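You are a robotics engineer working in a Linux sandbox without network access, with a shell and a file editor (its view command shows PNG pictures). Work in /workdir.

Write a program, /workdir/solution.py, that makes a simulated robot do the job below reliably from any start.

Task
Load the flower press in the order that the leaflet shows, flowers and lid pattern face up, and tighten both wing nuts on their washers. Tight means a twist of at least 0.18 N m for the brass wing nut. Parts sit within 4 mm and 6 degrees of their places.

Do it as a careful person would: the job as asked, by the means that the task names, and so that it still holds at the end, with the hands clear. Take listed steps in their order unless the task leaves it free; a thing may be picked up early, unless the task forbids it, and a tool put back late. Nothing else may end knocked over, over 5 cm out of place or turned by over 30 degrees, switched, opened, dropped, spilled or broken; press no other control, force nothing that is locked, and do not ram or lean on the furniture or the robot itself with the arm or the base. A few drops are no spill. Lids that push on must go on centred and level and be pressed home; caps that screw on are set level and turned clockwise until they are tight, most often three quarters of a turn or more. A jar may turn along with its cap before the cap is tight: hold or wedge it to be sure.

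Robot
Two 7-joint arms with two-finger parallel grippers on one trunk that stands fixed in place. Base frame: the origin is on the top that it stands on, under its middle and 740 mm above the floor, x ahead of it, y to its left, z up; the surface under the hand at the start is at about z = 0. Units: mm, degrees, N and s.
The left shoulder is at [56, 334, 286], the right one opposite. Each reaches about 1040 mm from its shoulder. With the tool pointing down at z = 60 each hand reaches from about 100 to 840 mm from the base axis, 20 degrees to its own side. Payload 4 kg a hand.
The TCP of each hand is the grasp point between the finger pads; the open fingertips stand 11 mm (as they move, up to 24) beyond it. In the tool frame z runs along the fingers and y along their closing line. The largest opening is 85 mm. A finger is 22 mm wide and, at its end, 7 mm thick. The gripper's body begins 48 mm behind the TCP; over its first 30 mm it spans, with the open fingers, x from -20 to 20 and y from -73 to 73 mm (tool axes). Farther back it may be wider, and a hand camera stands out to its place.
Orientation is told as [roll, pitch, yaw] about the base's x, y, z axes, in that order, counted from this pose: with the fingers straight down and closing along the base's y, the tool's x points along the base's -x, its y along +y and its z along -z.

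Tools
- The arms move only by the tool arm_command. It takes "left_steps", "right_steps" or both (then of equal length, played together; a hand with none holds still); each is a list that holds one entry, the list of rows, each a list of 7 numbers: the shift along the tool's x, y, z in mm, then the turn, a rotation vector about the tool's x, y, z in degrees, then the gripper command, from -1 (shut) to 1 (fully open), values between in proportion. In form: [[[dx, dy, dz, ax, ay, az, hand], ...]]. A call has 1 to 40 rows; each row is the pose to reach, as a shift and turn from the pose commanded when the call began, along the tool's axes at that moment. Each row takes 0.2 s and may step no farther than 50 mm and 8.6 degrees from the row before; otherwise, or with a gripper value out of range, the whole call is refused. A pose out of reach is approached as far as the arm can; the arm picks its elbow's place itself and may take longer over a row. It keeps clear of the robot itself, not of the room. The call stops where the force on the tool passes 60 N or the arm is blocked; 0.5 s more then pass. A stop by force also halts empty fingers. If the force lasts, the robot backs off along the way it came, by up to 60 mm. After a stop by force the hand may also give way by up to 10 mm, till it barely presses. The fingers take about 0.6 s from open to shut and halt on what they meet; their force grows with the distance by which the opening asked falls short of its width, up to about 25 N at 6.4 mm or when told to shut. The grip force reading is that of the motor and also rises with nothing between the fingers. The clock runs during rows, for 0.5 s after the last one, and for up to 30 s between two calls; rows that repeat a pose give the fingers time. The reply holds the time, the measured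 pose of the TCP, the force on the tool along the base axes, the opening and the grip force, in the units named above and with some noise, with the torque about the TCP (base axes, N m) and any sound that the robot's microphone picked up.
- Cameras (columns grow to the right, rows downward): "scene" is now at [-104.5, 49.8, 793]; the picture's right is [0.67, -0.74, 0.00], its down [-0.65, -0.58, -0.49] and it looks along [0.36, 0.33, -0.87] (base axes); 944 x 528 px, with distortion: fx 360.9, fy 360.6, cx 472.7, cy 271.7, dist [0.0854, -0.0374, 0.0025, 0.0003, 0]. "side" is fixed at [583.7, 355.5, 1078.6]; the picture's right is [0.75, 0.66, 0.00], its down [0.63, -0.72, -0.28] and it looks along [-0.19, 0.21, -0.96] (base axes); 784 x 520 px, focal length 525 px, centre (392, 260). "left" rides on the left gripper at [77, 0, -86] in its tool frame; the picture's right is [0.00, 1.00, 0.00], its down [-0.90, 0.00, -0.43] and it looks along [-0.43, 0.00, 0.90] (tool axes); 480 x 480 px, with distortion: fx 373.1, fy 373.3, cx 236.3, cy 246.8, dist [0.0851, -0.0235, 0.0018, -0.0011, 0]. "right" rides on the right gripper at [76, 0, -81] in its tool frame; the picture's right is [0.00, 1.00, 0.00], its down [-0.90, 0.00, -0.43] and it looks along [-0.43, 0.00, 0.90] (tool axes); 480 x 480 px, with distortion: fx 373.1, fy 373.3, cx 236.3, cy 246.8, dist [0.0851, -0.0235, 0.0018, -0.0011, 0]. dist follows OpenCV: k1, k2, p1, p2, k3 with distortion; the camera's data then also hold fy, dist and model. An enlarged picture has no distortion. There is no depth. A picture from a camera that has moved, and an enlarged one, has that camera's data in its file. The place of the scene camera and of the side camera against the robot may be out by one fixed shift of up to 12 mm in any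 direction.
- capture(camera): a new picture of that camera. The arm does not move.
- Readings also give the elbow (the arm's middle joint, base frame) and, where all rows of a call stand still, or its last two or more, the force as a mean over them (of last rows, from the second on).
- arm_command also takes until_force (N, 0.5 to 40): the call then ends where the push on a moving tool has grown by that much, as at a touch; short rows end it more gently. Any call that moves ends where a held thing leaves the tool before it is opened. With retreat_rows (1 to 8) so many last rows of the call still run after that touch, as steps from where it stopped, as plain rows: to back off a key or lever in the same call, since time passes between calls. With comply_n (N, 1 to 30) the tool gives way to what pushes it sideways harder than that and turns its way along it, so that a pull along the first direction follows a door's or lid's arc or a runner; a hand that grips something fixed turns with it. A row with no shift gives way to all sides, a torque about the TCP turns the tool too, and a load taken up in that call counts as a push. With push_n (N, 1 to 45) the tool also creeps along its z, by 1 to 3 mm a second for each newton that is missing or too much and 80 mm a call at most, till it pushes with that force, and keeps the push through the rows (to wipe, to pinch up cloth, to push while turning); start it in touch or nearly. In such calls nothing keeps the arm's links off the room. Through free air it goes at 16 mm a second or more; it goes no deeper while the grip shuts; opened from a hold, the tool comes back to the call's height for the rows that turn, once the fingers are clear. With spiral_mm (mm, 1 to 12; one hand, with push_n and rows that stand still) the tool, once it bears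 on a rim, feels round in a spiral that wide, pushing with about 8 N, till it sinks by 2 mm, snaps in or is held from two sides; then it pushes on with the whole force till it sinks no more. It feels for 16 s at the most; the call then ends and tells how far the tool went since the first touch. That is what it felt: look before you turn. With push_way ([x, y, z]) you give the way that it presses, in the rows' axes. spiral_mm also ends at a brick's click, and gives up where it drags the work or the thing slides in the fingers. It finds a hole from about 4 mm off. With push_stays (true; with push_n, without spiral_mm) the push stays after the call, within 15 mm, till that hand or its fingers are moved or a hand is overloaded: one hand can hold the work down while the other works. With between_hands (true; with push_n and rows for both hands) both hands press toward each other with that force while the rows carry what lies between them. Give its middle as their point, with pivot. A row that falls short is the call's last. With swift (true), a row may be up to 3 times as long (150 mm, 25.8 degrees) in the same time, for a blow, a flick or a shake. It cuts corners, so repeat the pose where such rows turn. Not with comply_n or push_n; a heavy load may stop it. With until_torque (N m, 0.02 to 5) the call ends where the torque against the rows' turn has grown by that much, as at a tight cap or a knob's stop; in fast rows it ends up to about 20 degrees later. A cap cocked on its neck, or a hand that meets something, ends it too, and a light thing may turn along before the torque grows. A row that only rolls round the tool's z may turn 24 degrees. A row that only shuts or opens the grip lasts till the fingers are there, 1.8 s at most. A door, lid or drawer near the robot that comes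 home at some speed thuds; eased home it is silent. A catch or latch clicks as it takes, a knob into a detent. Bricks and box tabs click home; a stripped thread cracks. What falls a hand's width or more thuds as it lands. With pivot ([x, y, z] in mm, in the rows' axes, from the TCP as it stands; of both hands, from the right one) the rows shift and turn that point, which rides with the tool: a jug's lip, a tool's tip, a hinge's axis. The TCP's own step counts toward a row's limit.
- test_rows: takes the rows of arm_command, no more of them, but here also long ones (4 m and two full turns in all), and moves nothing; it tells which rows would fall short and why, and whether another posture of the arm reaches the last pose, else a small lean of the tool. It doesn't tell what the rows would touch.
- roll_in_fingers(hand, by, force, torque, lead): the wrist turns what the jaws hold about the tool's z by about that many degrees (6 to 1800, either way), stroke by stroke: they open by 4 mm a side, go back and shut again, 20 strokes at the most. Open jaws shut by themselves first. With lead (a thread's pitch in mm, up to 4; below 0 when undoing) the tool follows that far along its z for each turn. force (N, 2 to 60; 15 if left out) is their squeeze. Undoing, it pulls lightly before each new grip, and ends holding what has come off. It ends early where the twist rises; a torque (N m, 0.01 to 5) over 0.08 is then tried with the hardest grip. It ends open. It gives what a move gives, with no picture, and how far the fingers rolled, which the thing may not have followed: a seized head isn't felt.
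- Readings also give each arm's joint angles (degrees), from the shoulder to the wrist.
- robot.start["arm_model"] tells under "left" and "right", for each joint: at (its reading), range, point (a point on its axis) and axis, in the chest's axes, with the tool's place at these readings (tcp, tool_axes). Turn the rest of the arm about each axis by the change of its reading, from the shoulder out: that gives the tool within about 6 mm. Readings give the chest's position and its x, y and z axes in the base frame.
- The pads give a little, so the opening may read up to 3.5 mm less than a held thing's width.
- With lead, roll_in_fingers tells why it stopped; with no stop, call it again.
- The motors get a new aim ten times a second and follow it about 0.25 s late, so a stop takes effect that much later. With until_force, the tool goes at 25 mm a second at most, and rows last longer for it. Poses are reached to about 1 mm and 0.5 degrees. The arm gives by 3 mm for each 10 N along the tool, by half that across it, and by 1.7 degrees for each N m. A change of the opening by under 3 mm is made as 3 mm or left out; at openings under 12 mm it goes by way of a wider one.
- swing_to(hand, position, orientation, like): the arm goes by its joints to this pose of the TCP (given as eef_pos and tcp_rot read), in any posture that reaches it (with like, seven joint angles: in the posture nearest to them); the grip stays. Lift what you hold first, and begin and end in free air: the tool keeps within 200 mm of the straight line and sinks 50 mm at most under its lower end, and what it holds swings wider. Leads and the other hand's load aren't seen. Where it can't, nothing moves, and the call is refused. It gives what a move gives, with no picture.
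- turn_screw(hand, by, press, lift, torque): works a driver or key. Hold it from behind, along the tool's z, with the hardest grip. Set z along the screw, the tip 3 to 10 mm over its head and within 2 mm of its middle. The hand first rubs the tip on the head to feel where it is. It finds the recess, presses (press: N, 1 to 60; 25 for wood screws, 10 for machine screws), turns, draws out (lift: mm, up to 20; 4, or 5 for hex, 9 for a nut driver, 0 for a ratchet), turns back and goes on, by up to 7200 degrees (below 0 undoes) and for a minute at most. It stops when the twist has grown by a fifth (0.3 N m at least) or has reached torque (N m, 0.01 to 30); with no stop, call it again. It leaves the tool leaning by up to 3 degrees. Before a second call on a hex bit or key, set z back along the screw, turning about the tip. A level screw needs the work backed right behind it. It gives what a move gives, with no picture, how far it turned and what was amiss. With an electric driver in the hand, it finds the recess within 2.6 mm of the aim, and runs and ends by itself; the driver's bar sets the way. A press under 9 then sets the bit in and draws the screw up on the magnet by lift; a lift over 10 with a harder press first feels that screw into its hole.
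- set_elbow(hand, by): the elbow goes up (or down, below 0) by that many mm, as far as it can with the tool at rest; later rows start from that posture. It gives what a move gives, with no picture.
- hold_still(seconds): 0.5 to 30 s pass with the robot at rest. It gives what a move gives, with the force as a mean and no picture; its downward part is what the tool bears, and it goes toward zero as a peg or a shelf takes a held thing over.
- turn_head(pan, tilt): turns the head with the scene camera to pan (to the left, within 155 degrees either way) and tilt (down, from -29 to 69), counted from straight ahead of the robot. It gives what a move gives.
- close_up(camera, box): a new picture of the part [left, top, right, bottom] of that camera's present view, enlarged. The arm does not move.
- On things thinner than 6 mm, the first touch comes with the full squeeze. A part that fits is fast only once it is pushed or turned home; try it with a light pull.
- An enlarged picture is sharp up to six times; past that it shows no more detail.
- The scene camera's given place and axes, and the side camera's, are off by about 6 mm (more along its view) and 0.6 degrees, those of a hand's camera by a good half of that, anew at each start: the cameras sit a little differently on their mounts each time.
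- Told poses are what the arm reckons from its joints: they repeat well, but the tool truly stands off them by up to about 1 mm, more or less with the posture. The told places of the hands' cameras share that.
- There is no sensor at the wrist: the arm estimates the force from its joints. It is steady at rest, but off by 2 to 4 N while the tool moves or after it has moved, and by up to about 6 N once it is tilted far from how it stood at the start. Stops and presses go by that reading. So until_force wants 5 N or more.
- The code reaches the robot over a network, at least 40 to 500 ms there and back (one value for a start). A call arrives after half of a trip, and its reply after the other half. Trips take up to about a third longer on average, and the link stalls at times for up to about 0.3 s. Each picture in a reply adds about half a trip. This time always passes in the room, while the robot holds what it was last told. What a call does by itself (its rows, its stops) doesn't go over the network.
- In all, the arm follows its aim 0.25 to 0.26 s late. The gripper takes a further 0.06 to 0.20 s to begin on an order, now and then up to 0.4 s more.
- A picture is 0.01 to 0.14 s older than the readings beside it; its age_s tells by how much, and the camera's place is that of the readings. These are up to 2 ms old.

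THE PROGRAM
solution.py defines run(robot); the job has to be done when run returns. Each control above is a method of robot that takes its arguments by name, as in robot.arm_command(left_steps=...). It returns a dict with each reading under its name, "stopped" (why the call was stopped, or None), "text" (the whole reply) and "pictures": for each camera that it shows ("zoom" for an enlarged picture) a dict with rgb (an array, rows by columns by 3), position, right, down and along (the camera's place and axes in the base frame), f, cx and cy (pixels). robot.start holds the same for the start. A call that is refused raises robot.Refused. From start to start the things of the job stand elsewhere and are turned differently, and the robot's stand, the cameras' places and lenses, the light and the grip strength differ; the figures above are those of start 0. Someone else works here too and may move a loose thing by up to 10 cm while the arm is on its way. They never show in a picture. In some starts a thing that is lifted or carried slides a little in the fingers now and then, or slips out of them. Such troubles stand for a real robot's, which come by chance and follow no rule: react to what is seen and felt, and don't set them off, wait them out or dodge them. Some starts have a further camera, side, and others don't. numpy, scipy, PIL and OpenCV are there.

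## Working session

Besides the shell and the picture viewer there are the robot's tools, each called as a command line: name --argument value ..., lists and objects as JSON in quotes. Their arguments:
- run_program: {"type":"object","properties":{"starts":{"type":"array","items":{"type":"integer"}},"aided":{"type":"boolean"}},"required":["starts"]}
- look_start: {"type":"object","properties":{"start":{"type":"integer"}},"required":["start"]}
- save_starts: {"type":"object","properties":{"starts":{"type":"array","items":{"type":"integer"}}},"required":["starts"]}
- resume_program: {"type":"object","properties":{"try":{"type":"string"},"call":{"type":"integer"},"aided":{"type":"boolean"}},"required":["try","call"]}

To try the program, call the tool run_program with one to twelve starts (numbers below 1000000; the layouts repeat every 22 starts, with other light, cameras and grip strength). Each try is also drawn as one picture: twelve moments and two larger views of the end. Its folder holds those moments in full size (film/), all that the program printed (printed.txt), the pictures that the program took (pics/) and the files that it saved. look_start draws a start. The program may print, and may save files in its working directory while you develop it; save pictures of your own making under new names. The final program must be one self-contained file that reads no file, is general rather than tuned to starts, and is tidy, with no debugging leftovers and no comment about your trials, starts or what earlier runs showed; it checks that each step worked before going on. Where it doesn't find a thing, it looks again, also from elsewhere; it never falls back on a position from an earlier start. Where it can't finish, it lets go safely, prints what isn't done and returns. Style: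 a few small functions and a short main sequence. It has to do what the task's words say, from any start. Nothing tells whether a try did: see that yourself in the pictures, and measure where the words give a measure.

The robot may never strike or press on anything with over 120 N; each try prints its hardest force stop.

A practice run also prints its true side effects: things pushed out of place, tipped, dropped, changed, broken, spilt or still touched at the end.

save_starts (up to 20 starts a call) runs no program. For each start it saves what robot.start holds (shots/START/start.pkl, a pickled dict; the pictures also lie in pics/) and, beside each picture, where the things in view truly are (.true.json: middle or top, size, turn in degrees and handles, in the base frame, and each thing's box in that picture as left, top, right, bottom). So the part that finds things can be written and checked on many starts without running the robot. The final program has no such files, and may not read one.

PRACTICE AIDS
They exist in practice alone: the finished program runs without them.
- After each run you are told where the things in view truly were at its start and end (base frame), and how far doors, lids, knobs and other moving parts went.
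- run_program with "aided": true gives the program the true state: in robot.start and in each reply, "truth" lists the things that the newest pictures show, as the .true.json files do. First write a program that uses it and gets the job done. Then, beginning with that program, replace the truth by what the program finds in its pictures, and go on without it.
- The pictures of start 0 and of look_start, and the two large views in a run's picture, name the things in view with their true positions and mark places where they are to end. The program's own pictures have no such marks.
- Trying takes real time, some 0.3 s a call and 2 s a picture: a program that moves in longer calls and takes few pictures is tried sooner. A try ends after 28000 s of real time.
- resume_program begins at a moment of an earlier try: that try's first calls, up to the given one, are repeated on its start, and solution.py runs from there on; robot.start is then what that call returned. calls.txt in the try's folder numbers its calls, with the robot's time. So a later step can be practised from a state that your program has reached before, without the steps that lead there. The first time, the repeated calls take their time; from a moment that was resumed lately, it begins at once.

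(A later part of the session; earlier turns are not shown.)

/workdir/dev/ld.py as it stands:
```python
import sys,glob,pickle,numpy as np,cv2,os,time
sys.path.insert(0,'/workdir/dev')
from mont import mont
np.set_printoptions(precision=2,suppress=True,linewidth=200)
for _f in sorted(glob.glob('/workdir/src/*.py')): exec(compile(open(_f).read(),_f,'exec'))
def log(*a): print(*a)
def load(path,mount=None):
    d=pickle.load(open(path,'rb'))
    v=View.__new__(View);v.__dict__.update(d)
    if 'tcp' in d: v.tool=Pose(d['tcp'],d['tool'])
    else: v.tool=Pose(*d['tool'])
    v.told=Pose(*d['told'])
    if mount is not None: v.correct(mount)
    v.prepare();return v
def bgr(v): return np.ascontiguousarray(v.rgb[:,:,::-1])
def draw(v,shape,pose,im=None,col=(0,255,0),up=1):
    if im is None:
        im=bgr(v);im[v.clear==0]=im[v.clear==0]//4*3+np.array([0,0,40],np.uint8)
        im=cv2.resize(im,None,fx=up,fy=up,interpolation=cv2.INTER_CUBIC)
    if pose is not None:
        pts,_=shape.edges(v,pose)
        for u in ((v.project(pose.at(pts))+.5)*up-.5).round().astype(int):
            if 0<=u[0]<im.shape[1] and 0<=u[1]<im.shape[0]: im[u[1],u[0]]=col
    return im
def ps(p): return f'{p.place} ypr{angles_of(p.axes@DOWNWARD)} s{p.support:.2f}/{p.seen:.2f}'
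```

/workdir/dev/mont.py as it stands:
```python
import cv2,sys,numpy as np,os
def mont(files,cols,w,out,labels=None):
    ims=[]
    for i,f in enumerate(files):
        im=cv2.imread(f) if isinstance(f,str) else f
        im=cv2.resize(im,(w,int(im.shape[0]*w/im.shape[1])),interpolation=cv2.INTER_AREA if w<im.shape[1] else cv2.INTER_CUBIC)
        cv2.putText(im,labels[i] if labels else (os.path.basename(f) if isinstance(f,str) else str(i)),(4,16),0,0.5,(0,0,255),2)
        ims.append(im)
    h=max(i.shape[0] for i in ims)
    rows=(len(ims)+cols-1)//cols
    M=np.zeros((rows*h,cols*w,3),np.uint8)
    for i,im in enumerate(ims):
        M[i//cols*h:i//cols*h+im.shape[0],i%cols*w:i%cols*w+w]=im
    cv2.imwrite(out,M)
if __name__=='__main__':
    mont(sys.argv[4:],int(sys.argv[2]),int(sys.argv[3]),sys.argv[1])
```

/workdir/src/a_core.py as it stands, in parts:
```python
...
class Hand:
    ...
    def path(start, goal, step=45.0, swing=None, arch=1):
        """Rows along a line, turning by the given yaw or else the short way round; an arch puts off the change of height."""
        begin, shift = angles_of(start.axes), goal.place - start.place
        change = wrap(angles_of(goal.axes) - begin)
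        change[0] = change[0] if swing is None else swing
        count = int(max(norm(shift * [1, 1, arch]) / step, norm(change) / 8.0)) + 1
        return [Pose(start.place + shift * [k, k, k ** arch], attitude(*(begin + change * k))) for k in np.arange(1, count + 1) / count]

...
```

View /workdir/view/a.png

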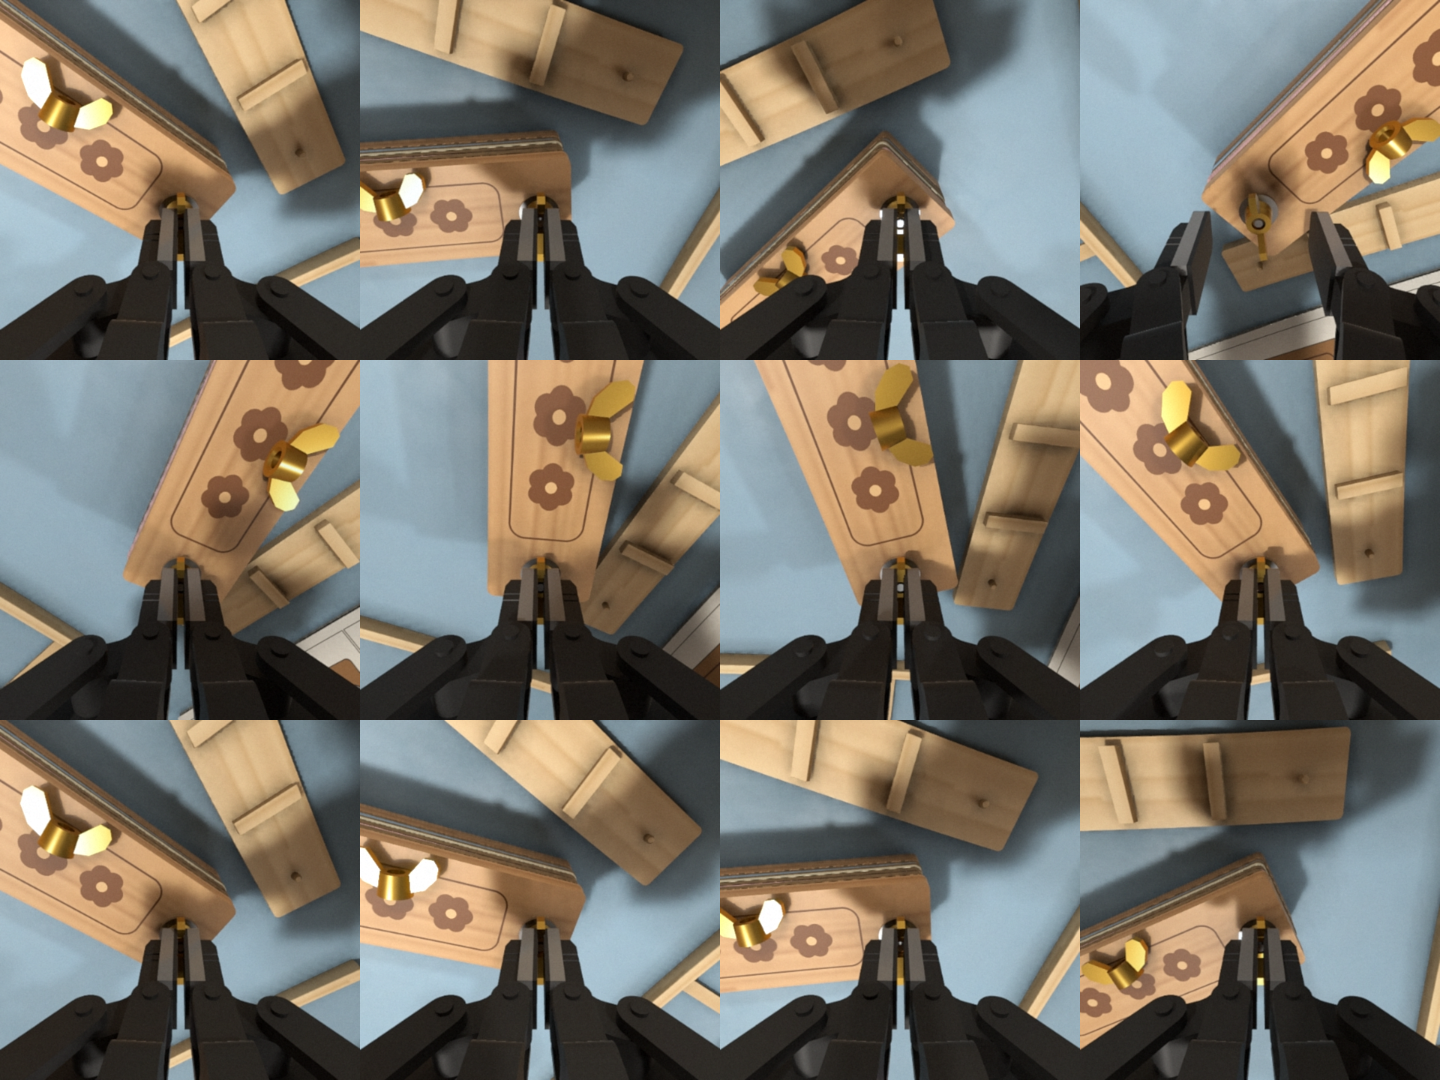

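```bash
cd /workdir && grep -h "^top" runs/036_start{5,8,17,21,38}/log.txt runs/032_start{1,2,3,4,10,11}/log.txt | grep -E " 5[0-9]\.[0-9]+ *\]" | grep -o "s[01]\.[0-9]*" | sort | uniq -c | tr '\n' ' '; ls runs/036_start*/v*.pkl | sed 's/.*start//' | tr '\n' ' '; python - <<'E'
exec(open('dev/ld.py').read())
import json
f=sorted(glob.glob('runs/036_start38/v*nutbad.pkl'))
print(f)
E
```

```text
      1 s0.27       1 s0.33       1 s0.61       1 s0.73       1 s0.76       1 s0.77       3 s0.79       2 s0.82       4 s0.85       2 s0.87       2 s0.88       1 s0.89       3 s0.90       4 s0.94       4 s0.95      13 s0.96      20 s0.97      29 s0.98      35 s0.99      35 s1.00 14/v001_fallen.pkl 14/v002_fallen.pkl 14/v003_fallen.pkl 14/v004_tipbad.pkl 14/v005_tipbad.pkl 14/v006_tipbad.pkl 14/v007_fallen.pkl 14/v008_tipbad.pkl 14/v009_tipbad.pkl 14/v010_tipbad.pkl 14/v011_fallen.pkl 14/v012_layerbad.pkl 14/v013_fallen.pkl 14/v014_tipbad.pkl 14/v015_tipbad.pkl 14/v016_tipbad.pkl 14/v017_tipbad.pkl 14/v018_tipbad.pkl 14/v019_tipbad.pkl 14/v020_tipbad.pkl 14/v021_fallen.pkl 14/v022_tipbad.pkl 14/v023_tipbad.pkl 14/v024_fallen.pkl 14/v025_tipbad.pkl 14/v026_tipbad.pkl 14/v027_fallen.pkl 14/v028_fallen.pkl 14/v029_fallen.pkl 14/v030_tipbad.pkl 14/v031_tipbad.pkl 14/v032_fallen.pkl 14/v033_tipbad.pkl 14/v034_tipbad.pkl 14/v035_tipbad.pkl 14/v036_fallen.pkl 14/v037_tipbad.pkl 14/v038_tipbad.pkl 17/v001_tipbad.pkl 17/v002_nutbad.pkl 21/v001_fallen.pkl 38/v001_fallen.pkl 38/v002_fallen.pkl 38/v003_fallen.pkl 38/v004_heldbad.pkl 38/v005_tipbad.pkl 38/v006_heldbad.pkl 38/v007_nutbad.pkl 38/v008_nutbad.pkl 38/v009_nutbad.pkl 38/v010_nutbad.pkl 38/v011_nutbad.pkl 38/v012_nutbad.pkl 8/v001_heldbad.pkl 8/v002_heldbad.pkl 8/v003_heldbad.pkl ['runs/036_start38/v007_nutbad.pkl', 'runs/036_start38/v008_nutbad.pkl',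 'runs/036_start38/v009_nutbad.pkl', 'runs/036_start38/v010_nutbad.pkl', 'runs/036_start38/v011_nutbad.pkl', 'runs/036_start38/v012_nutbad.pkl']
```

```bash
cd /workdir && for s in 38 21; do echo == $s; f=runs/036_start$s/log.txt; sed -n '/DONE load layer 8/,$p' $f | grep -v -E "^  board|^bolts|^tip|  firm|free |^   lid|at grip|^held|^part \[|^top|^over|^deck" | sed 's/  */ /g; s/ F \[.* q / q /; s/err \[[^]]*\] //' | cut -c1-125 | awk '/^part\?/{next} {print}' | head -75; done
```

```text
== 38
DONE load layer 8 (lid) 450.4
again [ 443.66 -532.45 15.83] ypr[0. 0. 0.] s0.97/1.00
washer [ 444.49 -532.65 20.58] ypr[-0.28 49.77 -2.09] s0.73/1.00
472s gripped [ 444. -532.3 40.8] [177.1 -0.1 0.2] gap 0.0 q [-26 39 3 108 -3 33 28] 
TROUBLE the fingers closed on nothing 472.4 None
WASHER ON? [-11.73 -13.92 -24.6 ] 0.31
again [ 443.54 -532.18 16.98] ypr[0. 0. 0.] s1.00/1.00
washer [ 444.87 -532.5 21.02] ypr[-0.32 50.42 -2.22] s0.76/1.00
502s gripped [ 445.5 -532.6 41.9] [176.9 0. 0. ] gap 0.0 q [-24 39 5 108 -6 33 30] 
TROUBLE the fingers closed on nothing 502.4 None
WASHER ON? [0.29 2.84 0.33] 0.31
again [ 444.14 -533.57 17.14] ypr[0. 0. 0.] s0.85/1.00
washer [ 444.5 -532.37 20.1 ] ypr[-0.19 49.84 -1.32] s0.74/1.00
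low grip [ 454.08 -522.79 39.77] ypr[-135. -61. -180.] s0.00/0.00 21
washer [ 443.47 -532.61 15.72] ypr[0. 0. 0.] s0.97/1.00
540s gripped [ 453.2 -522.5 35.4] [45.1 60.8 0. ] gap 19.2 q [ 10 70 21 74 23 82 -143] 
550s lowered [ 560.1 -614.8 84.6] [74.2 60.7 -0.3] gap 19.2 q [ 10 64 23 79 44 64 -131] stopped in row 3 (right hand): the fo
557s lowered [ 557.3 -623.1 80.7] [77.1 47.4 0.4] gap 19.2 q [ 3 56 19 84 40 54 -122] 
WASHER ON? [-0.25 0.63 -0.02] 0.93
DONE fit the first washer 564.3
again [ 438.03 -582.47 14.82] ypr[0. 0. 0.] s0.97/1.00
washer [ 437.98 -582.59 14.96] ypr[0. 0. 0.] s0.93/1.00
585s gripped [ 438.2 -582.6 35.3] [177.6 0.1 0.2] gap 19.6 q [-42 42 -12 104 14 35 19] 
595s lowered [ 582. -488.1 77.6] [177.4 0.3 0.4] gap 19.6 q [-24 46 -13 83 13 52 5] 
WASHER ON? [-0.15 -0.11 0.41] 0.95
DONE fit the second washer 598.0
again [ 488.97 -650.2 9.27] ypr[90.19 -3.88 95.42] s1.00/1.00
twist 0
nut [ 488.8 -650.39 6.61] ypr[90.57 -0.16 95.48] s0.97/0.91
621s gripped [ 501.9 -650.6 24.7] [-179.5 -0.3 0.2] gap 33.9 q [-42 51 -11 84 12 46 27] 
631s set down [ 567.8 -572.9 78.7] [-109.7 3.2 -0.1] gap 33.9 q [-43 52 -30 77 24 58 80] 
nut [ 563.33 -583.58 59.43] ypr[163.15 -0.31 95.46] s0.93/1.00
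nut [ 563.13 -583.96 59.4 ] ypr[163.28 0.31 95.33] s0.98/1.00
652s gripped [ 570.7 -559.1 77.7] [73.2 49.8 0. ] gap 33.9 q [ 9 60 18 78 36 64 -126] 
664s set down [ 561. -592. 81.7] [ 73. -35.9 0.1] gap 33.9 q [-54 62 -24 63 -13 73 -62] 
nut [ 565.8 -576.36 52.72] ypr[163.27 0.22 -0.35] s0.92/1.00
twist 0
nut [ 565.42 -576.27 52.44] ypr[163.73 -0.22 0.42] s0.94/1.00
683s gripped [ 566. -576.1 80.3] [-106.3 -0.2 0.2] gap 33.6 q [-34 48 -15 79 14 55 90] 
692s lowered [ 555.4 -632. 88.7] [-106.3 -0.1 -0.2] gap 33.6 q [-39 50 -15 73 14 59 96] 
NUT ON? [ 555.28 -632.33 60.99] ypr[163.92 0.22 0.25] s0.95/1.00 [-0.74 -0.53 3.04]
DONE set on the first wing nut 696.9
NUT ON? [ 555.19 -632.09 60.55] ypr[163.9 0.17 0.25] s0.95/1.00 [-0.78 -0.47 2.55]
NUT ON? [ 554.33 -630.67 54.86] ypr[113.36 -0.11 0.43] s0.96/1.00 [-0.96 -0.03 -3.14]
DONE tighten the first wing nut 893.9
again [ 662.36 -507.54 9.1 ] ypr[54.54 -1.22 96.15] s0.99/1.00
twist 0
nut [ 661.49 -508. 6.46] ypr[54.69 0.15 95.62] s0.91/1.00
917s gripped [ 671.9 -514.7 23.7] [144.7 0.2 -0.3] gap 33.9 q [-21 61 -10 60 10 60 -24] 
INJECT 4 [556.6, -547.5, 127.9]
TROUBLE the part has slipped out of the fingers 924.8 injected: the held thing left the tool
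NUT ON? [ 572.93 -509.53 99.29] ypr[104.7 17.8 109.52] s0.33/0.88 [ -9.33 -22.52 41.29]
again [ 539.16 -536.05 9.21] ypr[-141.89 0.09 95.39] s1.00/1.00
twist 180
nut [ 536.83 -537.73 13.85] ypr[-146.87 9.61 115.05] s0.85/0.26
TROUBLE the arm does not get there 953.9 None
NUT ON? [ 585.59 -487.88 55.64] ypr[122.39 -9.83 -5.45] s0.39/1.00 [ 3.82 -0.34 -2.36]
again [ 538.8 -535.81 8.51] ypr[-141.89 0.29 95.43] s1.00/1.00
twist 120
nut [ 539.06 -536.57 7.02] ypr[-141.76 -0.13 95.82] s0.93/1.00
TROUBLE the arm does not get there 977.2 None
NUT ON? [ 583.47 -483.92 49.39] ypr[120.53 -15. -4.29] s0.35/1.00 [ 1.99 3.4 -8.61]
again [ 537.35 -535.5 9.23] ypr[-141.05 0.26 95.48] s1.00/1.00
twist 240
nut [ 510.89 -538.01 8.35] ypr[172.43 0. 100.17] s0.38/0.65
TROUBLE the nut is not where it was 1007.2 None
NUT ON? [ 576.34 -486.83 46.94] ypr[130.47 -6.17 5.73] s0.37/1.00 [ -4.76 0.58 -11.06]
again [ 537.5 -535.63 8.44] ypr[-141.03 0.61 95.49] s1.00/1.00
twist 240
nut [ 531.87 -528.66 7.58] ypr[0. 0. 0.] s0.00/0.00
TROUBLE the nut is not where it was 1034.9 None
NUT ON? [ 568.35 -504.54 81.35] ypr[104.48 10.32 98.01] s0.40/0.93 [-13.02 -17.08 23.35]
again [ 537.58 -535.47 8.42] ypr[-141.06 0.34 95.49] s1.00/1.00
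twist 240
nut [ 522.36 -520.25 13.95] ypr[-155.78 -3.54 133.3 ] s0.40/0.45
== 21
DONE load layer 8 (lid) 415.8
again [389.72 394.18 16.53] ypr[0. 0. 0.] s1.00/1.00
washer [389.76 393.96 14.98] ypr[0. 0. 0.] s0.95/1.00
450s gripped [390.5 393.7 36.1] [-96.1 0.1 0.2] gap 20.0 q [-21 34 -14 127 21 22 -94] 
462s lowered [345.9 601. 78.3] [-96.1 -0.5 -0.2] gap 20.0 q [-57 33 -19 114 16 37 -56] 
WASHER ON? [-0.42 0.45 -0.18] 0.9
DONE fit the first washer 466.5
again [439.64 388.7 15.47] ypr[0. 0. 0.] s0.97/1.00
washer [439.34 388.83 15.14] ypr[0. 0. 0.] s0.93/1.00
493s gripped [440.1 389.6 36.1] [-96.5 0.2 0.2] gap 20.0 q [-21 37 -17 118 23 28 -96] 
506s lowered [488.4 638.4 77.1] [-97.2 -0. -0.3] gap 20.0 q [-48 46 -21 86 20 52 -62] 
WASHER ON? [ 0. -0.44 0.19] 0.91
DONE fit the second washer 510.3
again [344.48 533.31 8.53] ypr[-159.93 2.59 96.1 ] s1.00/1.00
twist 330
nut [344.5 532.71 6.62] ypr[-159.88 0.94 95.37] s0.95/0.95
538s gripped [340.2 545.5 24.4] [-99.9 0. -0.1] gap 14.4 q [-45 36 -10 124 17 21 -59] 
548s set down [400.6 619.3 77.8] [-90.2 -0.2 0.1] gap 14.4 q [-49 36 -12 104 11 41 -59] 
nut [404.86 609.7 60.39] ypr[-116.9 0.73 96.04] s0.88/1.00
twist 0
nut [404.85 609.3 59.26] ypr[-117.03 0.39 95.44] s0.96/1.00
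566s gripped [393.6 614.8 77. ] [-26.9 0. 0.4] gap 34.0 q [ -38 35 4 106 -3 38 -110] 
INJECT 4 [416.1, 596.9, 136.3]
TROUBLE the part has slipped out of the fingers 572.0 injected: the held thing left the tool
NUT ON? [365.88 595.35 77.53] ypr[-139.49 10.23 98.33] s0.46/1.00 [19.13 -5.37 19.46]
again [500.21 510.43 5.65] ypr[-116.41 -1.43 94.95] s0.93/1.00
twist 0
nut [499.89 510.54 6.11] ypr[-116.59 -0.04 95.39] s0.95/1.00
606s gripped [488.5 516.1 23.7] [-26.5 0. -0.2] gap 34.0 q [ -25 44 -2 102 2 35 -132] 
617s set down [401.7 617.2 77.4] [-60.3 3.3 0. ] gap 34.0 q [-43 36 -8 105 12 40 -92] 
nut [407.62 607.25 59.47] ypr[-149.34 0.51 95.38] s0.96/1.00
nut [407.8 607.64 59.05] ypr[-149.5 0.24 95.38] s0.97/1.00
642s gripped [394.3 629.9 77.6] [120.6 50.2 0.5] gap 34.0 q [-76 58 -17 84 -27 73 139] 
653s set down [420.5 616.4 82.3] [-179.2 -35. -0.1] gap 34.0 q [-15 59 28 69 -4 86 37] 
nut [404.17 616.29 52.45] ypr[-89.22 -0.08 -0.26] s0.95/1.00
twist 0
nut [404.29 616.36 52.55] ypr[-89.39 0.13 0.56] s0.96/1.00
675s gripped [404.4 616.8 80.6] [0.6 0.1 0. ] gap 33.6 q [ -26 36 21 104 -18 42 -124] 
687s lowered [346.6 600.7 89.1] [0.7 0.5 0.3] gap 33.6 q [ -28 30 21 114 -16 38 -122] 
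NUT ON? [346.43 601.06 60.86] ypr[90.54 -0.28 0.31] s0.95/1.00 [-0.16 -0.5 2.89]
DONE set on the first wing nut 692.6
NUT ON? [346.44 601.07 61.03] ypr[90.54 -0.26 0.32] s0.96/1.00 [-0.12 -0.46 3.06]
NUT ON? [347.39 601.89 55.18] ypr[20.73 -0.14 -0.31] s0.96/1.00 [ 1.26 -0.1 -2.8 ]
DONE tighten the first wing nut 914.9
again [395.86 561.31 6.14] ypr[-61.75 3.38 93.36] s1.00/1.00
twist 180
nut [395.77 560.92 6.72] ypr[-61.76 0.37 95.65] s0.99/1.00
TROUBLE the arm does not get there 938.1 None
again [395.31 561.06 9.34] ypr[-61.74 -0.53 96.34] s0.97/1.00
twist 240
nut [395.74 557.97 1.75] ypr[-61.77 -5.07 99.06] s0.92/0.54
nut [395.85 558.26 1.93] ypr[-61.83 -5.16 99.24] s0.93/0.53
970s gripped [386. 558.6 24.4] [-91.5 0.1 0.1] gap 18.0 q [-29 38 9 116 -13 26 -41] 
981s set down [437.2 626.4 83. ] [-170.3 0.1 0.2] gap 18.0 q [-43 38 -7 97 6 45 23] 
nut [436.88 622.17 62.84] ypr[-170.7 -0.28 117.73] s0.93/1.00
twist 0
nut [436.69 622.35 63.36] ypr[-171.63 -1.29 117.53] s0.99/1.00
998s gripped [434.6 633. 77.7] [-81.9 0.3 0.1] gap 34.0 q [-30 39 14 98 -13 44 -48] 
TROUBLE the part has slipped out of the fingers 1001.1 stopped in row 4 (left hand): the held thing left the tool; the comman
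NUT ON? [485.8 635.18 51.43] ypr[129.85 -7.69 5.11] s0.46/1.00 [-3.61 -1.79 -6.54]
again [424.28 650.64 59.81] ypr[12.47 -1.16 95.59] s0.92/1.00
twist 180
nut [424.25 650.45 59.97] ypr[12.26 -0.28 95.58] s0.97/1.00
1032s gripped [427.3 638.2 76.5] [-78. 0. -0.1] gap 34.0 q [-30 39 15 98 -14 45 -50] 
INJECT 11 [429.2, 615.6, 121.8]
TROUBLE the part has slipped out of the fingers 1042.2 injected: the held thing left the tool
NUT ON? [492.24 646.9 76.51] ypr[-38.31 -13.14 119.49] s0.51/1.00 [ 2.41 9.52 18.53]
again [447.72 617.64 60.49] ypr[124.54 -0.05 95.09] s0.93/1.00
twist 0
nut [447.77 618.31 59.54] ypr[124.55 0.2 95.41] s0.94/1.00
1073s gripped [458.4 625.2 76.8] [-145.3 0.1 0.3] gap 34.0 q [-42 41 -7 94 6 46 -3] 
TROUBLE the part has slipped out of the fingers 1076.2 stopped in row 6 (left hand): the held thing left the tool; the comman
NUT ON? [487.61 634.77 46.78] ypr[134.19 -12.4 7.35] s0.45/1.00 [ -1.94 -2.51 -11.19]
again [452.72 528.65 3.06] ypr[91.27 3.53 2.02] s0.63/1.00
again [465.08 539.02 6.41] ypr[-84.32 -14.28 97.86] s0.55/1.00
```

```bash
cd /workdir && sed -n '/1076.2 stopped/,$p' runs/036_start21/log.txt | grep -E "^part\?|^again" | sed 's/  */ /g' | cut -c1-100 | head -14; python - <<'E'
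import glob,cv2,numpy as np,re,os,json
def zs(run): return sorted(glob.glob(f'runs/{run}/pics/*_zoom.png'),key=lambda f:int(os.path.basename(f).split('_')[0]))
fs=zs('036_start21')[-8:]
def near(f,p):
    d=json.load(open(f[:-3]+'json')); d=d.get('camera',d)
    v=np.array(p)-d['position']; return np.degrees(np.arccos(v@np.array(d['along'])/np.linalg.norm(v)))<3 and np.linalg.norm(v)<260
g=[f for f in zs('036_start38') if near(f,[443.5,-532.6,16])][:4]
print(g)
ims=[cv2.resize(cv2.imread(f),(360,360)) for f in fs+g]
while len(ims)%4: ims.append(ims[0]*0)
cv2.imwrite('view/a.png',np.vstack([np.hstack(ims[i:i+4]) for i in range(0,len(ims),4)]))
E
```

```text
part? [453.26 524.29 7. ] [454.27 520.95 -5.23] ypr[90.02 24.88 -3.54] s0.67/1.00
again [452.72 528.65 3.06] ypr[91.27 3.53 2.02] s0.63/1.00
part? [450.6 526.1 7. ] [450.16 525.12 -2.2 ] ypr[101.01 -2.7 4.2 ] s0.56/1.00
again [465.08 539.02 6.41] ypr[-84.32 -14.28 97.86] s0.55/1.00
part? [455.27 528.01 7. ] [456.14 527.1 4.22] ypr[43.2 -8.14 1.7 ] s0.47/1.00
part? [479.99 254.85 7. ] [504.19 254.83 4.97] ypr[-53.02 0.19 91.47] s0.60/0.84
again [480.79 226.92 8.51] ypr[155.02 -20.3 108.98] s0.54/1.00
part? [450.57 529.44 7. ] [437.27 519.29 -1.14] ypr[ 99.23 -2.56 102.23] s0.49/1.00
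part? [450.62 527.92 7. ] [448.17 528.34 0.33] ypr[49.88 0.17 -2.7 ] s0.54/0.74
part? [453.37 522.59 7. ] [440.01 535.8 10.96] ypr[103.28 19.93 107.16] s0.45/1.00
part? [457.1 246.38 7. ] [446.98 246.78 4.2 ] ypr[ 58.51 -12.99 89.43] s0.51/1.00
part? [450.56 525.95 7. ] [451.52 526.48 8.34] ypr[99.77 -2.39 4.88] s0.54/1.00
part? [552.28 216.87 7. ] [554.92 217.3 8.02] ypr[-11.98 -8.57 116.34] s0.54/0.70
part? [455.91 527.45 7. ] [440.27 527.02 9.93] ypr[ 94.87 2.8 106.77] s0.47/1.00
['runs/036_start38/pics/366_zoom.png', 'runs/036_start38/pics/400_zoom.png', 'runs/036_start38/pics/423_zoom.png', 'runs/036_start38/pics/429_zoom.png']
```

View /workdir/view/a.png

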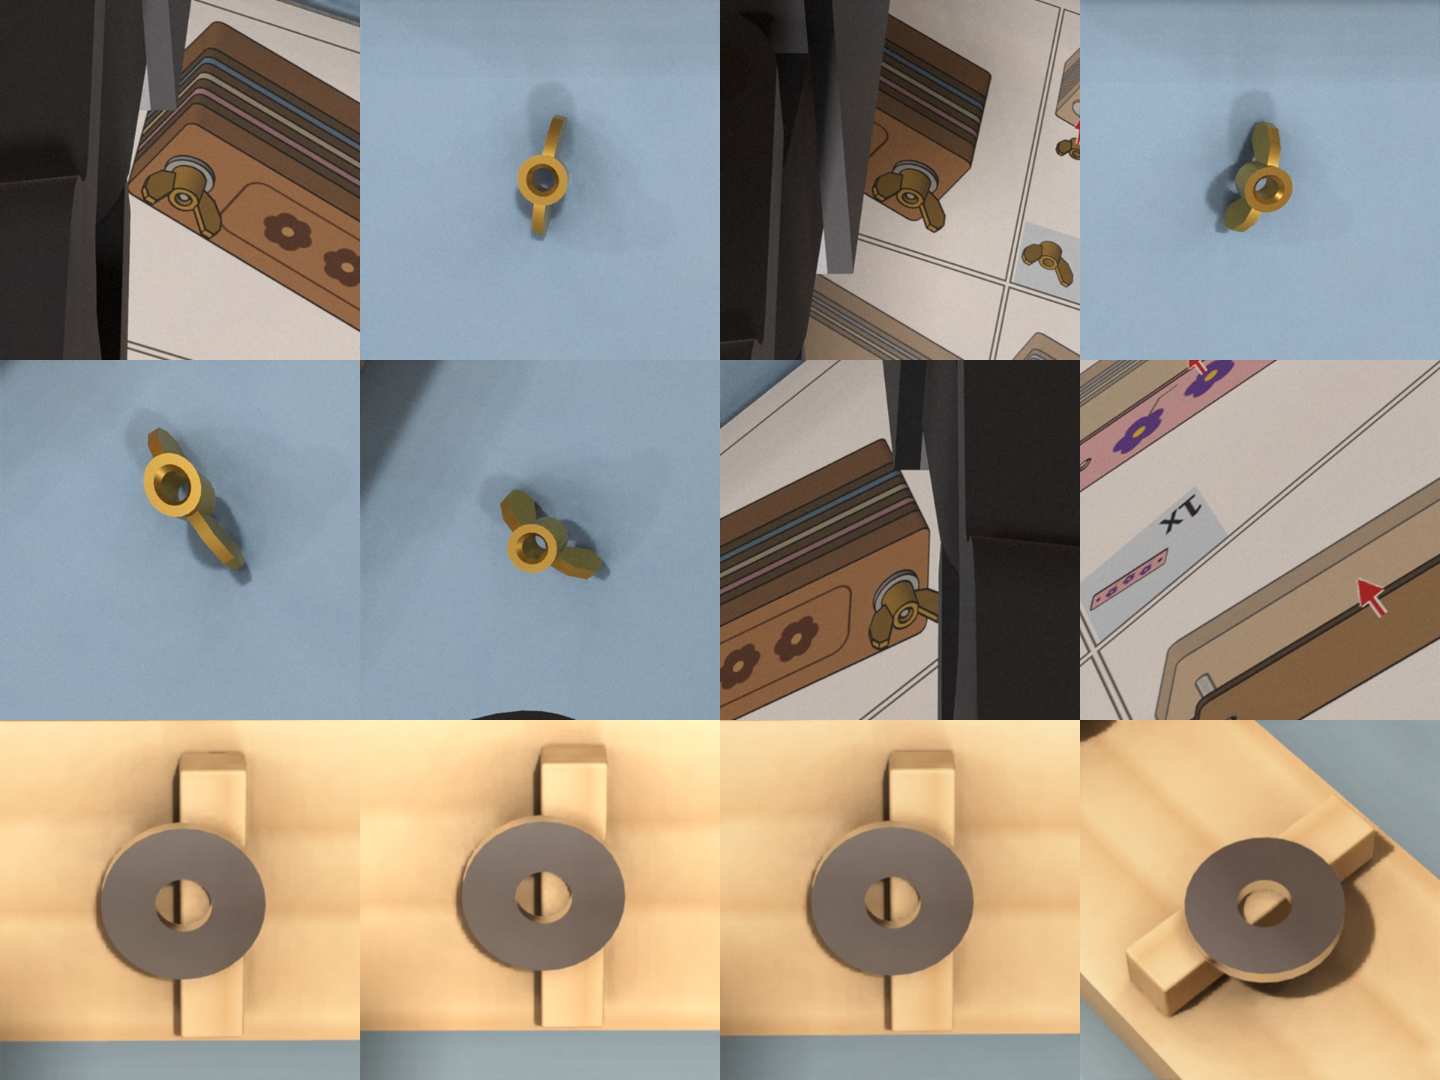

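```bash
cd /workdir && wc -l src/*.py && cat src/a_core.py
```

```text
  339 src/a_core.py
  105 src/b_fit.py
  127 src/c_boards.py
  204 src/d_bench.py
  192 src/e_layers.py
  132 src/f_small.py
   71 src/g_washers.py
  251 src/h_nuts.py
   39 src/z_main.py
 1460 total
"""Load the flower press as its leaflet shows and tighten both wing nuts (mm, degrees, N)."""
import contextlib
from functools import partial

import cv2
import numpy as np
from numpy.linalg import norm
from scipy import ndimage, optimize
from scipy.spatial.transform import Rotation

UP = np.array([0.0, 0.0, 1.0])
DOWNWARD = np.diag([-1.0, 1.0, -1.0])
UPPER_ARM, FOREARM, WRIST, HEADROOM = 421.0, 314.0, 310.0, 78.0


class Trouble(Exception):
    """A step did not come out as it should."""


def expect(condition, complaint):
    if not condition:
        raise Trouble(complaint)


# Geometry

def turn(vector):
    return Rotation.from_rotvec(vector, degrees=True).as_matrix()


def turn_of(matrix):
    return Rotation.from_matrix(matrix).as_rotvec(degrees=True)


def spin(yaw):
    return turn(UP * yaw)


def wrap(angle, period=360.0):
    return (angle + period / 2) % period - period / 2


def bearing(vector):
    return np.degrees(np.arctan2(vector[1], vector[0]))


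def attitude(yaw, lean=0.0, roll=0.0):
    """Tool axes; a positive lean swings the hand's camera over the top."""
    return Rotation.from_euler('xyz', [roll, lean, yaw], degrees=True).as_matrix() @ DOWNWARD


def angles_of(axes):
    return Rotation.from_matrix(axes @ DOWNWARD).as_euler('xyz', degrees=True)[::-1]


def block(xs, ys, zs):
    return np.array([[x, y, z] for x in xs for y in ys for z in zs], float)


def ring(radius, centre=(0, 0, 0), count=24):
    angle = np.linspace(0, 2 * np.pi, count, endpoint=False)
    return np.stack([np.cos(angle), np.sin(angle), 0 * angle], -1) * radius + centre


class Pose:
    """A place with axes; for a fitted thing also the share of its edges that show and that the picture bears out."""

    def __init__(self, place, axes=np.eye(3), support=0.0, seen=0.0):
        self.place, self.axes, self.support, self.seen = np.array(place, float), axes, support, seen

    def __add__(self, shift):
        return Pose(self.place + shift, self.axes)

    def __matmul__(self, other):
        return Pose(self.at(other.place), self.axes @ other.axes)

    def inverse(self):
        return Pose(-self.place @ self.axes, self.axes.T)

    def at(self, points):
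        return self.place + np.asarray(points, float) @ self.axes.T

    def turned(self, vector):
        return Pose(self.place, self.axes @ turn(vector))

    def lifted_to(self, height):
        return Pose([*self.place[:2], height], self.axes)

    def gap_to(self, other):
        return norm((self.place - other.place)[:2])

    @property
    def yaw(self):
        return bearing(self.axes[:, 0])

    @property
    def tilt(self):
        return np.degrees(np.arccos(np.clip(self.axes[2, 2], -1, 1)))


def finger_length(gap):
    """How far the fingertips stand beyond the TCP at this opening."""
    return np.sqrt(57.15 ** 2 - (gap / 2 - 5.2) ** 2) - 32.5


def gripper_solids(gap, spare=0.0):
    """The fingers and their links as convex bodies in the tool frame."""
    tip, inner = finger_length(gap), gap / 2
    finger = np.vstack([block([-11 - spare, 11 + spare], [inner - spare, inner + 7 + spare], [tip + spare]),
                        block([-11 - spare, 11 + spare], [inner - spare, inner + 13 + spare], [tip - 38])])
    links = np.vstack([block([-19, 19], [inner + 4, inner + 33], [tip - 42]), block([-19, 19], [inner + 4, 62], [-55])])
    return [finger, finger * [1, -1, 1], links, links * [1, -1, 1]]


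def gripper_points(width, opening):
    """Points all over the gripper as it closes from an opening to a width, in the tool frame."""
    across = np.outer([-1, 1], [width / 2, opening / 2 + 8]).ravel()
    return np.vstack([block([-11, 0, 11], across, finger_length(width) - np.arange(0, 40, 12)),
                      block(np.linspace(-19, 19, 5), np.linspace(-1, 1, 15) * (opening / 2 + 34), [finger_length(opening) - 42]),
                      block([-20, 20], np.linspace(-70, 70, 9), [-50, -75]), block([-45, 45], [-40, 0, 40], [-85, -120, -160])])


# The robot

def camera_pose(picture):
    axes = np.array([picture[k] for k in ('right', 'down', 'along')]).T
    return Pose(picture['position'], Rotation.from_matrix(axes).as_matrix())


class View:
    """A hand camera's picture with its place in the base frame."""

    def __init__(self, picture, hand):
        self.rgb, self.gap = picture['rgb'], hand.gap
        self.tool = Pose(hand.now.place, camera_pose(picture).axes @ hand.camera.axes.T)
        self.told = self.tool @ hand.camera
        self.focal = np.array([picture['f'], picture.get('fy', picture['f'])])
        self.centre = np.array([picture['cx'], picture['cy']])
        self.dist = np.array(picture.get('dist', np.zeros(5)), float)
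        self.correct(hand.mount)
        self.prepare()

    def prepare(self):
        self.colour = self.rgb.astype(np.float32)
        self.clear = np.pad(np.full(np.subtract(self.rgb.shape[:2], 4), 255, np.uint8), 2)
        for solid in gripper_solids(self.gap, 1.2):
            self.hide(self.tool.at(solid))

    def correct(self, mount):
        """Apply the camera's shift and turn on its mount, given in tool axes."""
        self.eye = self.told.place + self.tool.axes @ mount[:3]
        self.axes = turn(self.tool.axes @ mount[3:]) @ self.told.axes

    def project(self, points):
        local = (points - self.eye) @ self.axes
        flat = np.clip(local[..., :2] / np.maximum(local[..., 2:], 1e-3), -1.2, 1.2)
        x, y, (k1, k2, p1, p2, k3) = flat[..., 0], flat[..., 1], self.dist
        r = x * x + y * y
        bend = np.stack([2 * p1 * x * y + p2 * (r + 2 * x * x), p1 * (r + 2 * y * y) + 2 * p2 * x * y], -1)
        return (flat * (1 + r * (k1 + r * (k2 + r * k3)))[..., None] + bend) * self.focal + self.centre

    def slid(self, points, height):
        """The points at this height that show at the same places of the picture."""
        return self.eye + (points - self.eye) * (height - self.eye[2]) / (points[..., 2:] - self.eye[2])

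    def middle(self, height):
        """The point at this height that shows in the middle of what the fingers leave of the picture."""
        return self.slid(self.eye + self.axes @ [0, -0.11, 1], height)

    def pixels(self, places, image=None):
        flat = places.reshape(-1, 2).astype(np.float32)
        padded = np.pad(flat, ((0, 1024 - len(flat) % 1024), (0, 0))).reshape(-1, 1024, 2)
        values = cv2.remap(self.colour if image is None else image, padded, None, cv2.INTER_LINEAR)
        values = values.reshape(padded.size // 2, -1)
        return values[:len(flat)].reshape(*places.shape[:-1], values.shape[1])

    def sees(self, places):
        return self.pixels(places, self.clear)[..., 0] > 250

    def hide(self, corners):
        """Leave out the part of the picture that this convex body covers."""
        cv2.fillConvexPoly(self.clear, cv2.convexHull(self.project(corners).astype(np.int32)), 0)

    def plan(self, pose, half, grain=1.0):
        """A patch of a pose's x-y plane as seen from above: its x and y, its colours and which of them show."""
        x, y = np.meshgrid(*(np.arange(-h, h + grain / 2, grain) for h in half))
        places = self.project(pose.at(np.stack([x, y, 0 * x], -1)))
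        return x, y, self.pixels(places), self.sees(places)


class Hand:
    """One arm with its gripper and camera."""

    def __init__(self, robot, side):
        self.robot, self.side, self.sign = robot, side, 1 if side == 'left' else -1
        self.shoulder = np.array(robot.start['arm_model'][side]['point'][1]) + robot.start['chest position']
        self.mount, self.burden = np.zeros(6), np.zeros((1, 3))
        self.note(robot.start)
        self.aim, self.aim_gap = self.now, min(self.gap, 85.0)
        self.camera = self.now.inverse() @ camera_pose(robot.start['pictures'][side])

    def note(self, reply):
        self.reply = reply
        self.now = Pose(reply[f'{self.side}_eef_pos'], attitude(*reply[f'{self.side}_tcp_rot'][::-1]))
        self.gap = reply[f'{self.side}_finger_gap']
        self.force = np.array(reply[f'{self.side}_wrist_force'])
        self.torque = np.array(reply[f'{self.side}_ft_torque'])
        self.joints = np.array(reply[f'{self.side}_joint angles'])

    def play(self, poses, **options):
        """Run through these poses, one a row; tell whether the arm was stopped on the way."""
        for first in range(0, len(poses), 40):
            part = poses[first:first + 40]
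            steps = [self.aim.inverse() @ pose for pose in part]
            rows = [np.r_[step.place, turn_of(step.axes), self.aim_gap / 42.5 - 1].tolist() for step in steps]
            self.note(self.robot.arm_command(**{f'{self.side}_steps': [rows]}, **options))
            self.aim = self.now if self.reply['stopped'] or 'out of reach' in self.reply['text'] else part[-1]
            if self.reply['stopped']:
                expect('left the tool' not in self.reply['stopped'], 'the part has slipped out of the fingers')
                return True
        return False

    @staticmethod
    def path(start, goal, step=45.0, swing=None, arch=1):
        """Rows along a line, turning by the given yaw or else the short way round; an arch puts off the change of height."""
        begin, shift = angles_of(start.axes), goal.place - start.place
        change = wrap(angles_of(goal.axes) - begin)
        change[0] = change[0] if swing is None else swing
        count = int(max(norm(shift * [1, 1, arch]) / step, norm(change) / 8.0)) + 1
        return [Pose(start.place + shift * [k, k, k ** arch], attitude(*(begin + change * k))) for k in np.arange(1, count + 1) / count]

    def move(self, goal, step=45.0, rest=1, **options):
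        return self.play(self.path(self.aim, goal, step) + [goal] * rest, **options)

    def feel(self, goal, force=8.0):
        """Go gently to a pose; tell whether something was touched before it."""
        return self.move(goal, step=4.0, until_force=force)

    def trimmed(self, goal):
        """The aim that makes up for what the joints fell short by in the last move."""
        expect(norm(self.aim.place - self.now.place) < 4 and 'out of reach' not in self.reply['text'], 'the arm does not get there')
        return self.aim @ self.now.inverse() @ goal

    def sink(self, goal):
        """Come straight down to a pose exactly."""
        self.move(goal + UP * 9, step=10.0)
        for height in (4, 0):
            self.move(self.trimmed(goal + UP * height), rest=2)

    def grip(self, gap):
        self.aim_gap = float(np.clip(gap, 0, 85))
        self.play([self.aim])

    def limbs(self, pose):
        """The wrist, and the highest place that the elbow can take, with the tool at this pose."""
        wrist = pose.at([0, 0, -WRIST])
        line = wrist - self.shoulder
        span = norm(line)
        along = np.clip((UPPER_ARM ** 2 + span ** 2 - FOREARM ** 2) / (2 * span), -UPPER_ARM, UPPER_ARM)
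        above = UP - line * line[2] / span ** 2
        return wrist, self.shoulder + line / span * along + above / norm(above) * np.sqrt(UPPER_ARM ** 2 - along ** 2)

    def wrist_angles(self, pose):
        """The wrist's bend, and its twist from the middle of its range."""
        wrist, elbow = self.limbs(pose)
        x, y, z = (wrist - elbow) @ pose.axes
        return np.degrees(np.arctan2(np.hypot(x, y), z)), np.degrees(np.arctan2(y, x))

    def ease(self, pose):
        """How far the arm stays from its limits at this pose, roughly in degrees."""
        span, (bend, twist) = norm(self.limbs(pose)[0] - self.shoulder), self.wrist_angles(pose)
        return min((span - 245) / 2, (730 - span) / 2, 117 - bend, bend - 8, 175 - abs(twist))

    def easiest(self, poses, enough=20.0):
        """The first of these poses that the arm takes with ease, or else the least strained one."""
        return max(poses, key=lambda pose: min(self.ease(pose), enough))

    def crossing(self, start, goal):
        """Rows between two high poses that turn the way round that the wrist allows and strain the arm least."""
        sweep = wrap(bearing(self.limbs(goal)[0] - self.shoulder) - bearing(self.limbs(start)[0] - self.shoulder))
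        twist = wrap(self.wrist_angles(goal)[1] + 180 * (self.joints[5] < 0))
        wanted = twist + self.sign * self.joints[6] + sweep
        yaws = angles_of(start.axes)[0], angles_of(goal.axes)[0]
        swing = wanted + wrap(yaws[1] - yaws[0] - wanted)
        early, late = Pose(start.place, goal.axes), Pose(goal.place, start.axes)
        first, last = Pose(start.place, attitude(yaws[0])), Pose(goal.place, attitude(yaws[1]))
        arches = (3, 2, 1) if start.place[2] > goal.place[2] + 100 else (1,)
        ways = [self.path(start, goal, swing=swing, arch=arch) for arch in arches]
        ways += [self.path(start, first) + self.path(first, last, swing=swing, arch=arches[0]) + self.path(last, goal),
                 self.path(start, late, arch=arches[0]) + self.path(late, goal, swing=swing),
                 self.path(start, early, swing=swing) + self.path(early, goal, arch=arches[0])]
        eases = [min(12.0, *(self.ease(pose) for pose in way)) for way in ways]
        return next(way for way, ease in zip(ways, eases) if ease >= max(eases) - 2)

    def clear(self, pose, height=0.0):
        """The pose raised to this height, and so far that the fingers and their load pass over all the work."""
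        return pose.lifted_to(max(pose.place[2], height, HEADROOM + 35, HEADROOM - (self.burden @ pose.axes[2]).min()))

    def travel(self, goal, height=0.0):
        """Rise, cross over and come down at the pose."""
        self.unfold(goal)
        start, over = self.clear(self.aim, height), self.clear(goal, height)
        rows = self.path(self.aim, start) if start.place[2] > self.aim.place[2] else []
        expect(not self.play(rows + self.crossing(start, over) + [over] * 2), 'the arm was stopped on its way')
        self.unfold(goal)
        sag = self.limbs(self.aim)[1][2] - self.reply[f'{self.side}_elbow'][2]
        if sag > 25:
            self.note(self.robot.set_elbow(hand=self.side, by=float(sag)))
        miss = self.now.place - self.aim.place
        self.aim = self.now if norm(miss) > 2 else self.aim + 0.3 * miss
        if norm(self.aim.place - goal.place) > 1.5:
            expect(not self.move(goal, rest=2), 'the arm was stopped on its way')

    def unfold(self, goal):
        """If the shoulder or the wrist is bent backwards and the hand is empty, swing into the plain posture high over a pose."""
        if not self.burden.any() and (self.joints[5] < 0 or self.joints[1] < 0 and abs(self.joints[2]) > 60):
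            say(self, 'unfold')
            high = goal.lifted_to(max(goal.place[2], 300))
            self.move(self.aim.lifted_to(high.place[2]))
            like = [-self.sign * bearing(high.place - self.shoulder), 25, 0, 65, 0, 90, -self.sign * self.wrist_angles(high)[1]]
            with contextlib.suppress(self.robot.Refused):
                self.note(self.robot.swing_to(hand=self.side, position=high.place.tolist(), like=np.array(like).tolist(),
                                              orientation=angles_of(high.axes)[::-1].tolist()))
                self.aim = self.now

    def stance(self, point, axes, distance, pixel=(240, 170)):
        """The pose with these axes from which the point shows at this pixel from this far."""
        ray = self.camera.axes @ np.append((np.array(pixel) - 240) / 373, 1)
        return Pose(point - axes @ (self.camera.place + self.mount[:3] + distance * ray / norm(ray)), axes)

    def look(self):
        return View(self.robot.capture(camera=self.side)['pictures'][self.side], self)

    def enlarge(self, view, point, half):
        """A closer picture of what lies within this distance of a point of the present view."""
        size = np.clip(half * view.focal[0] / norm(point - view.eye), 40, 200)
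        middle = np.clip(view.project(point), size, len(view.rgb) - size)
        box = np.round([*(middle - size), *(middle + size)]).astype(int).tolist()
        return View(self.robot.close_up(camera=self.side, box=box)['pictures']['zoom'], self)
```

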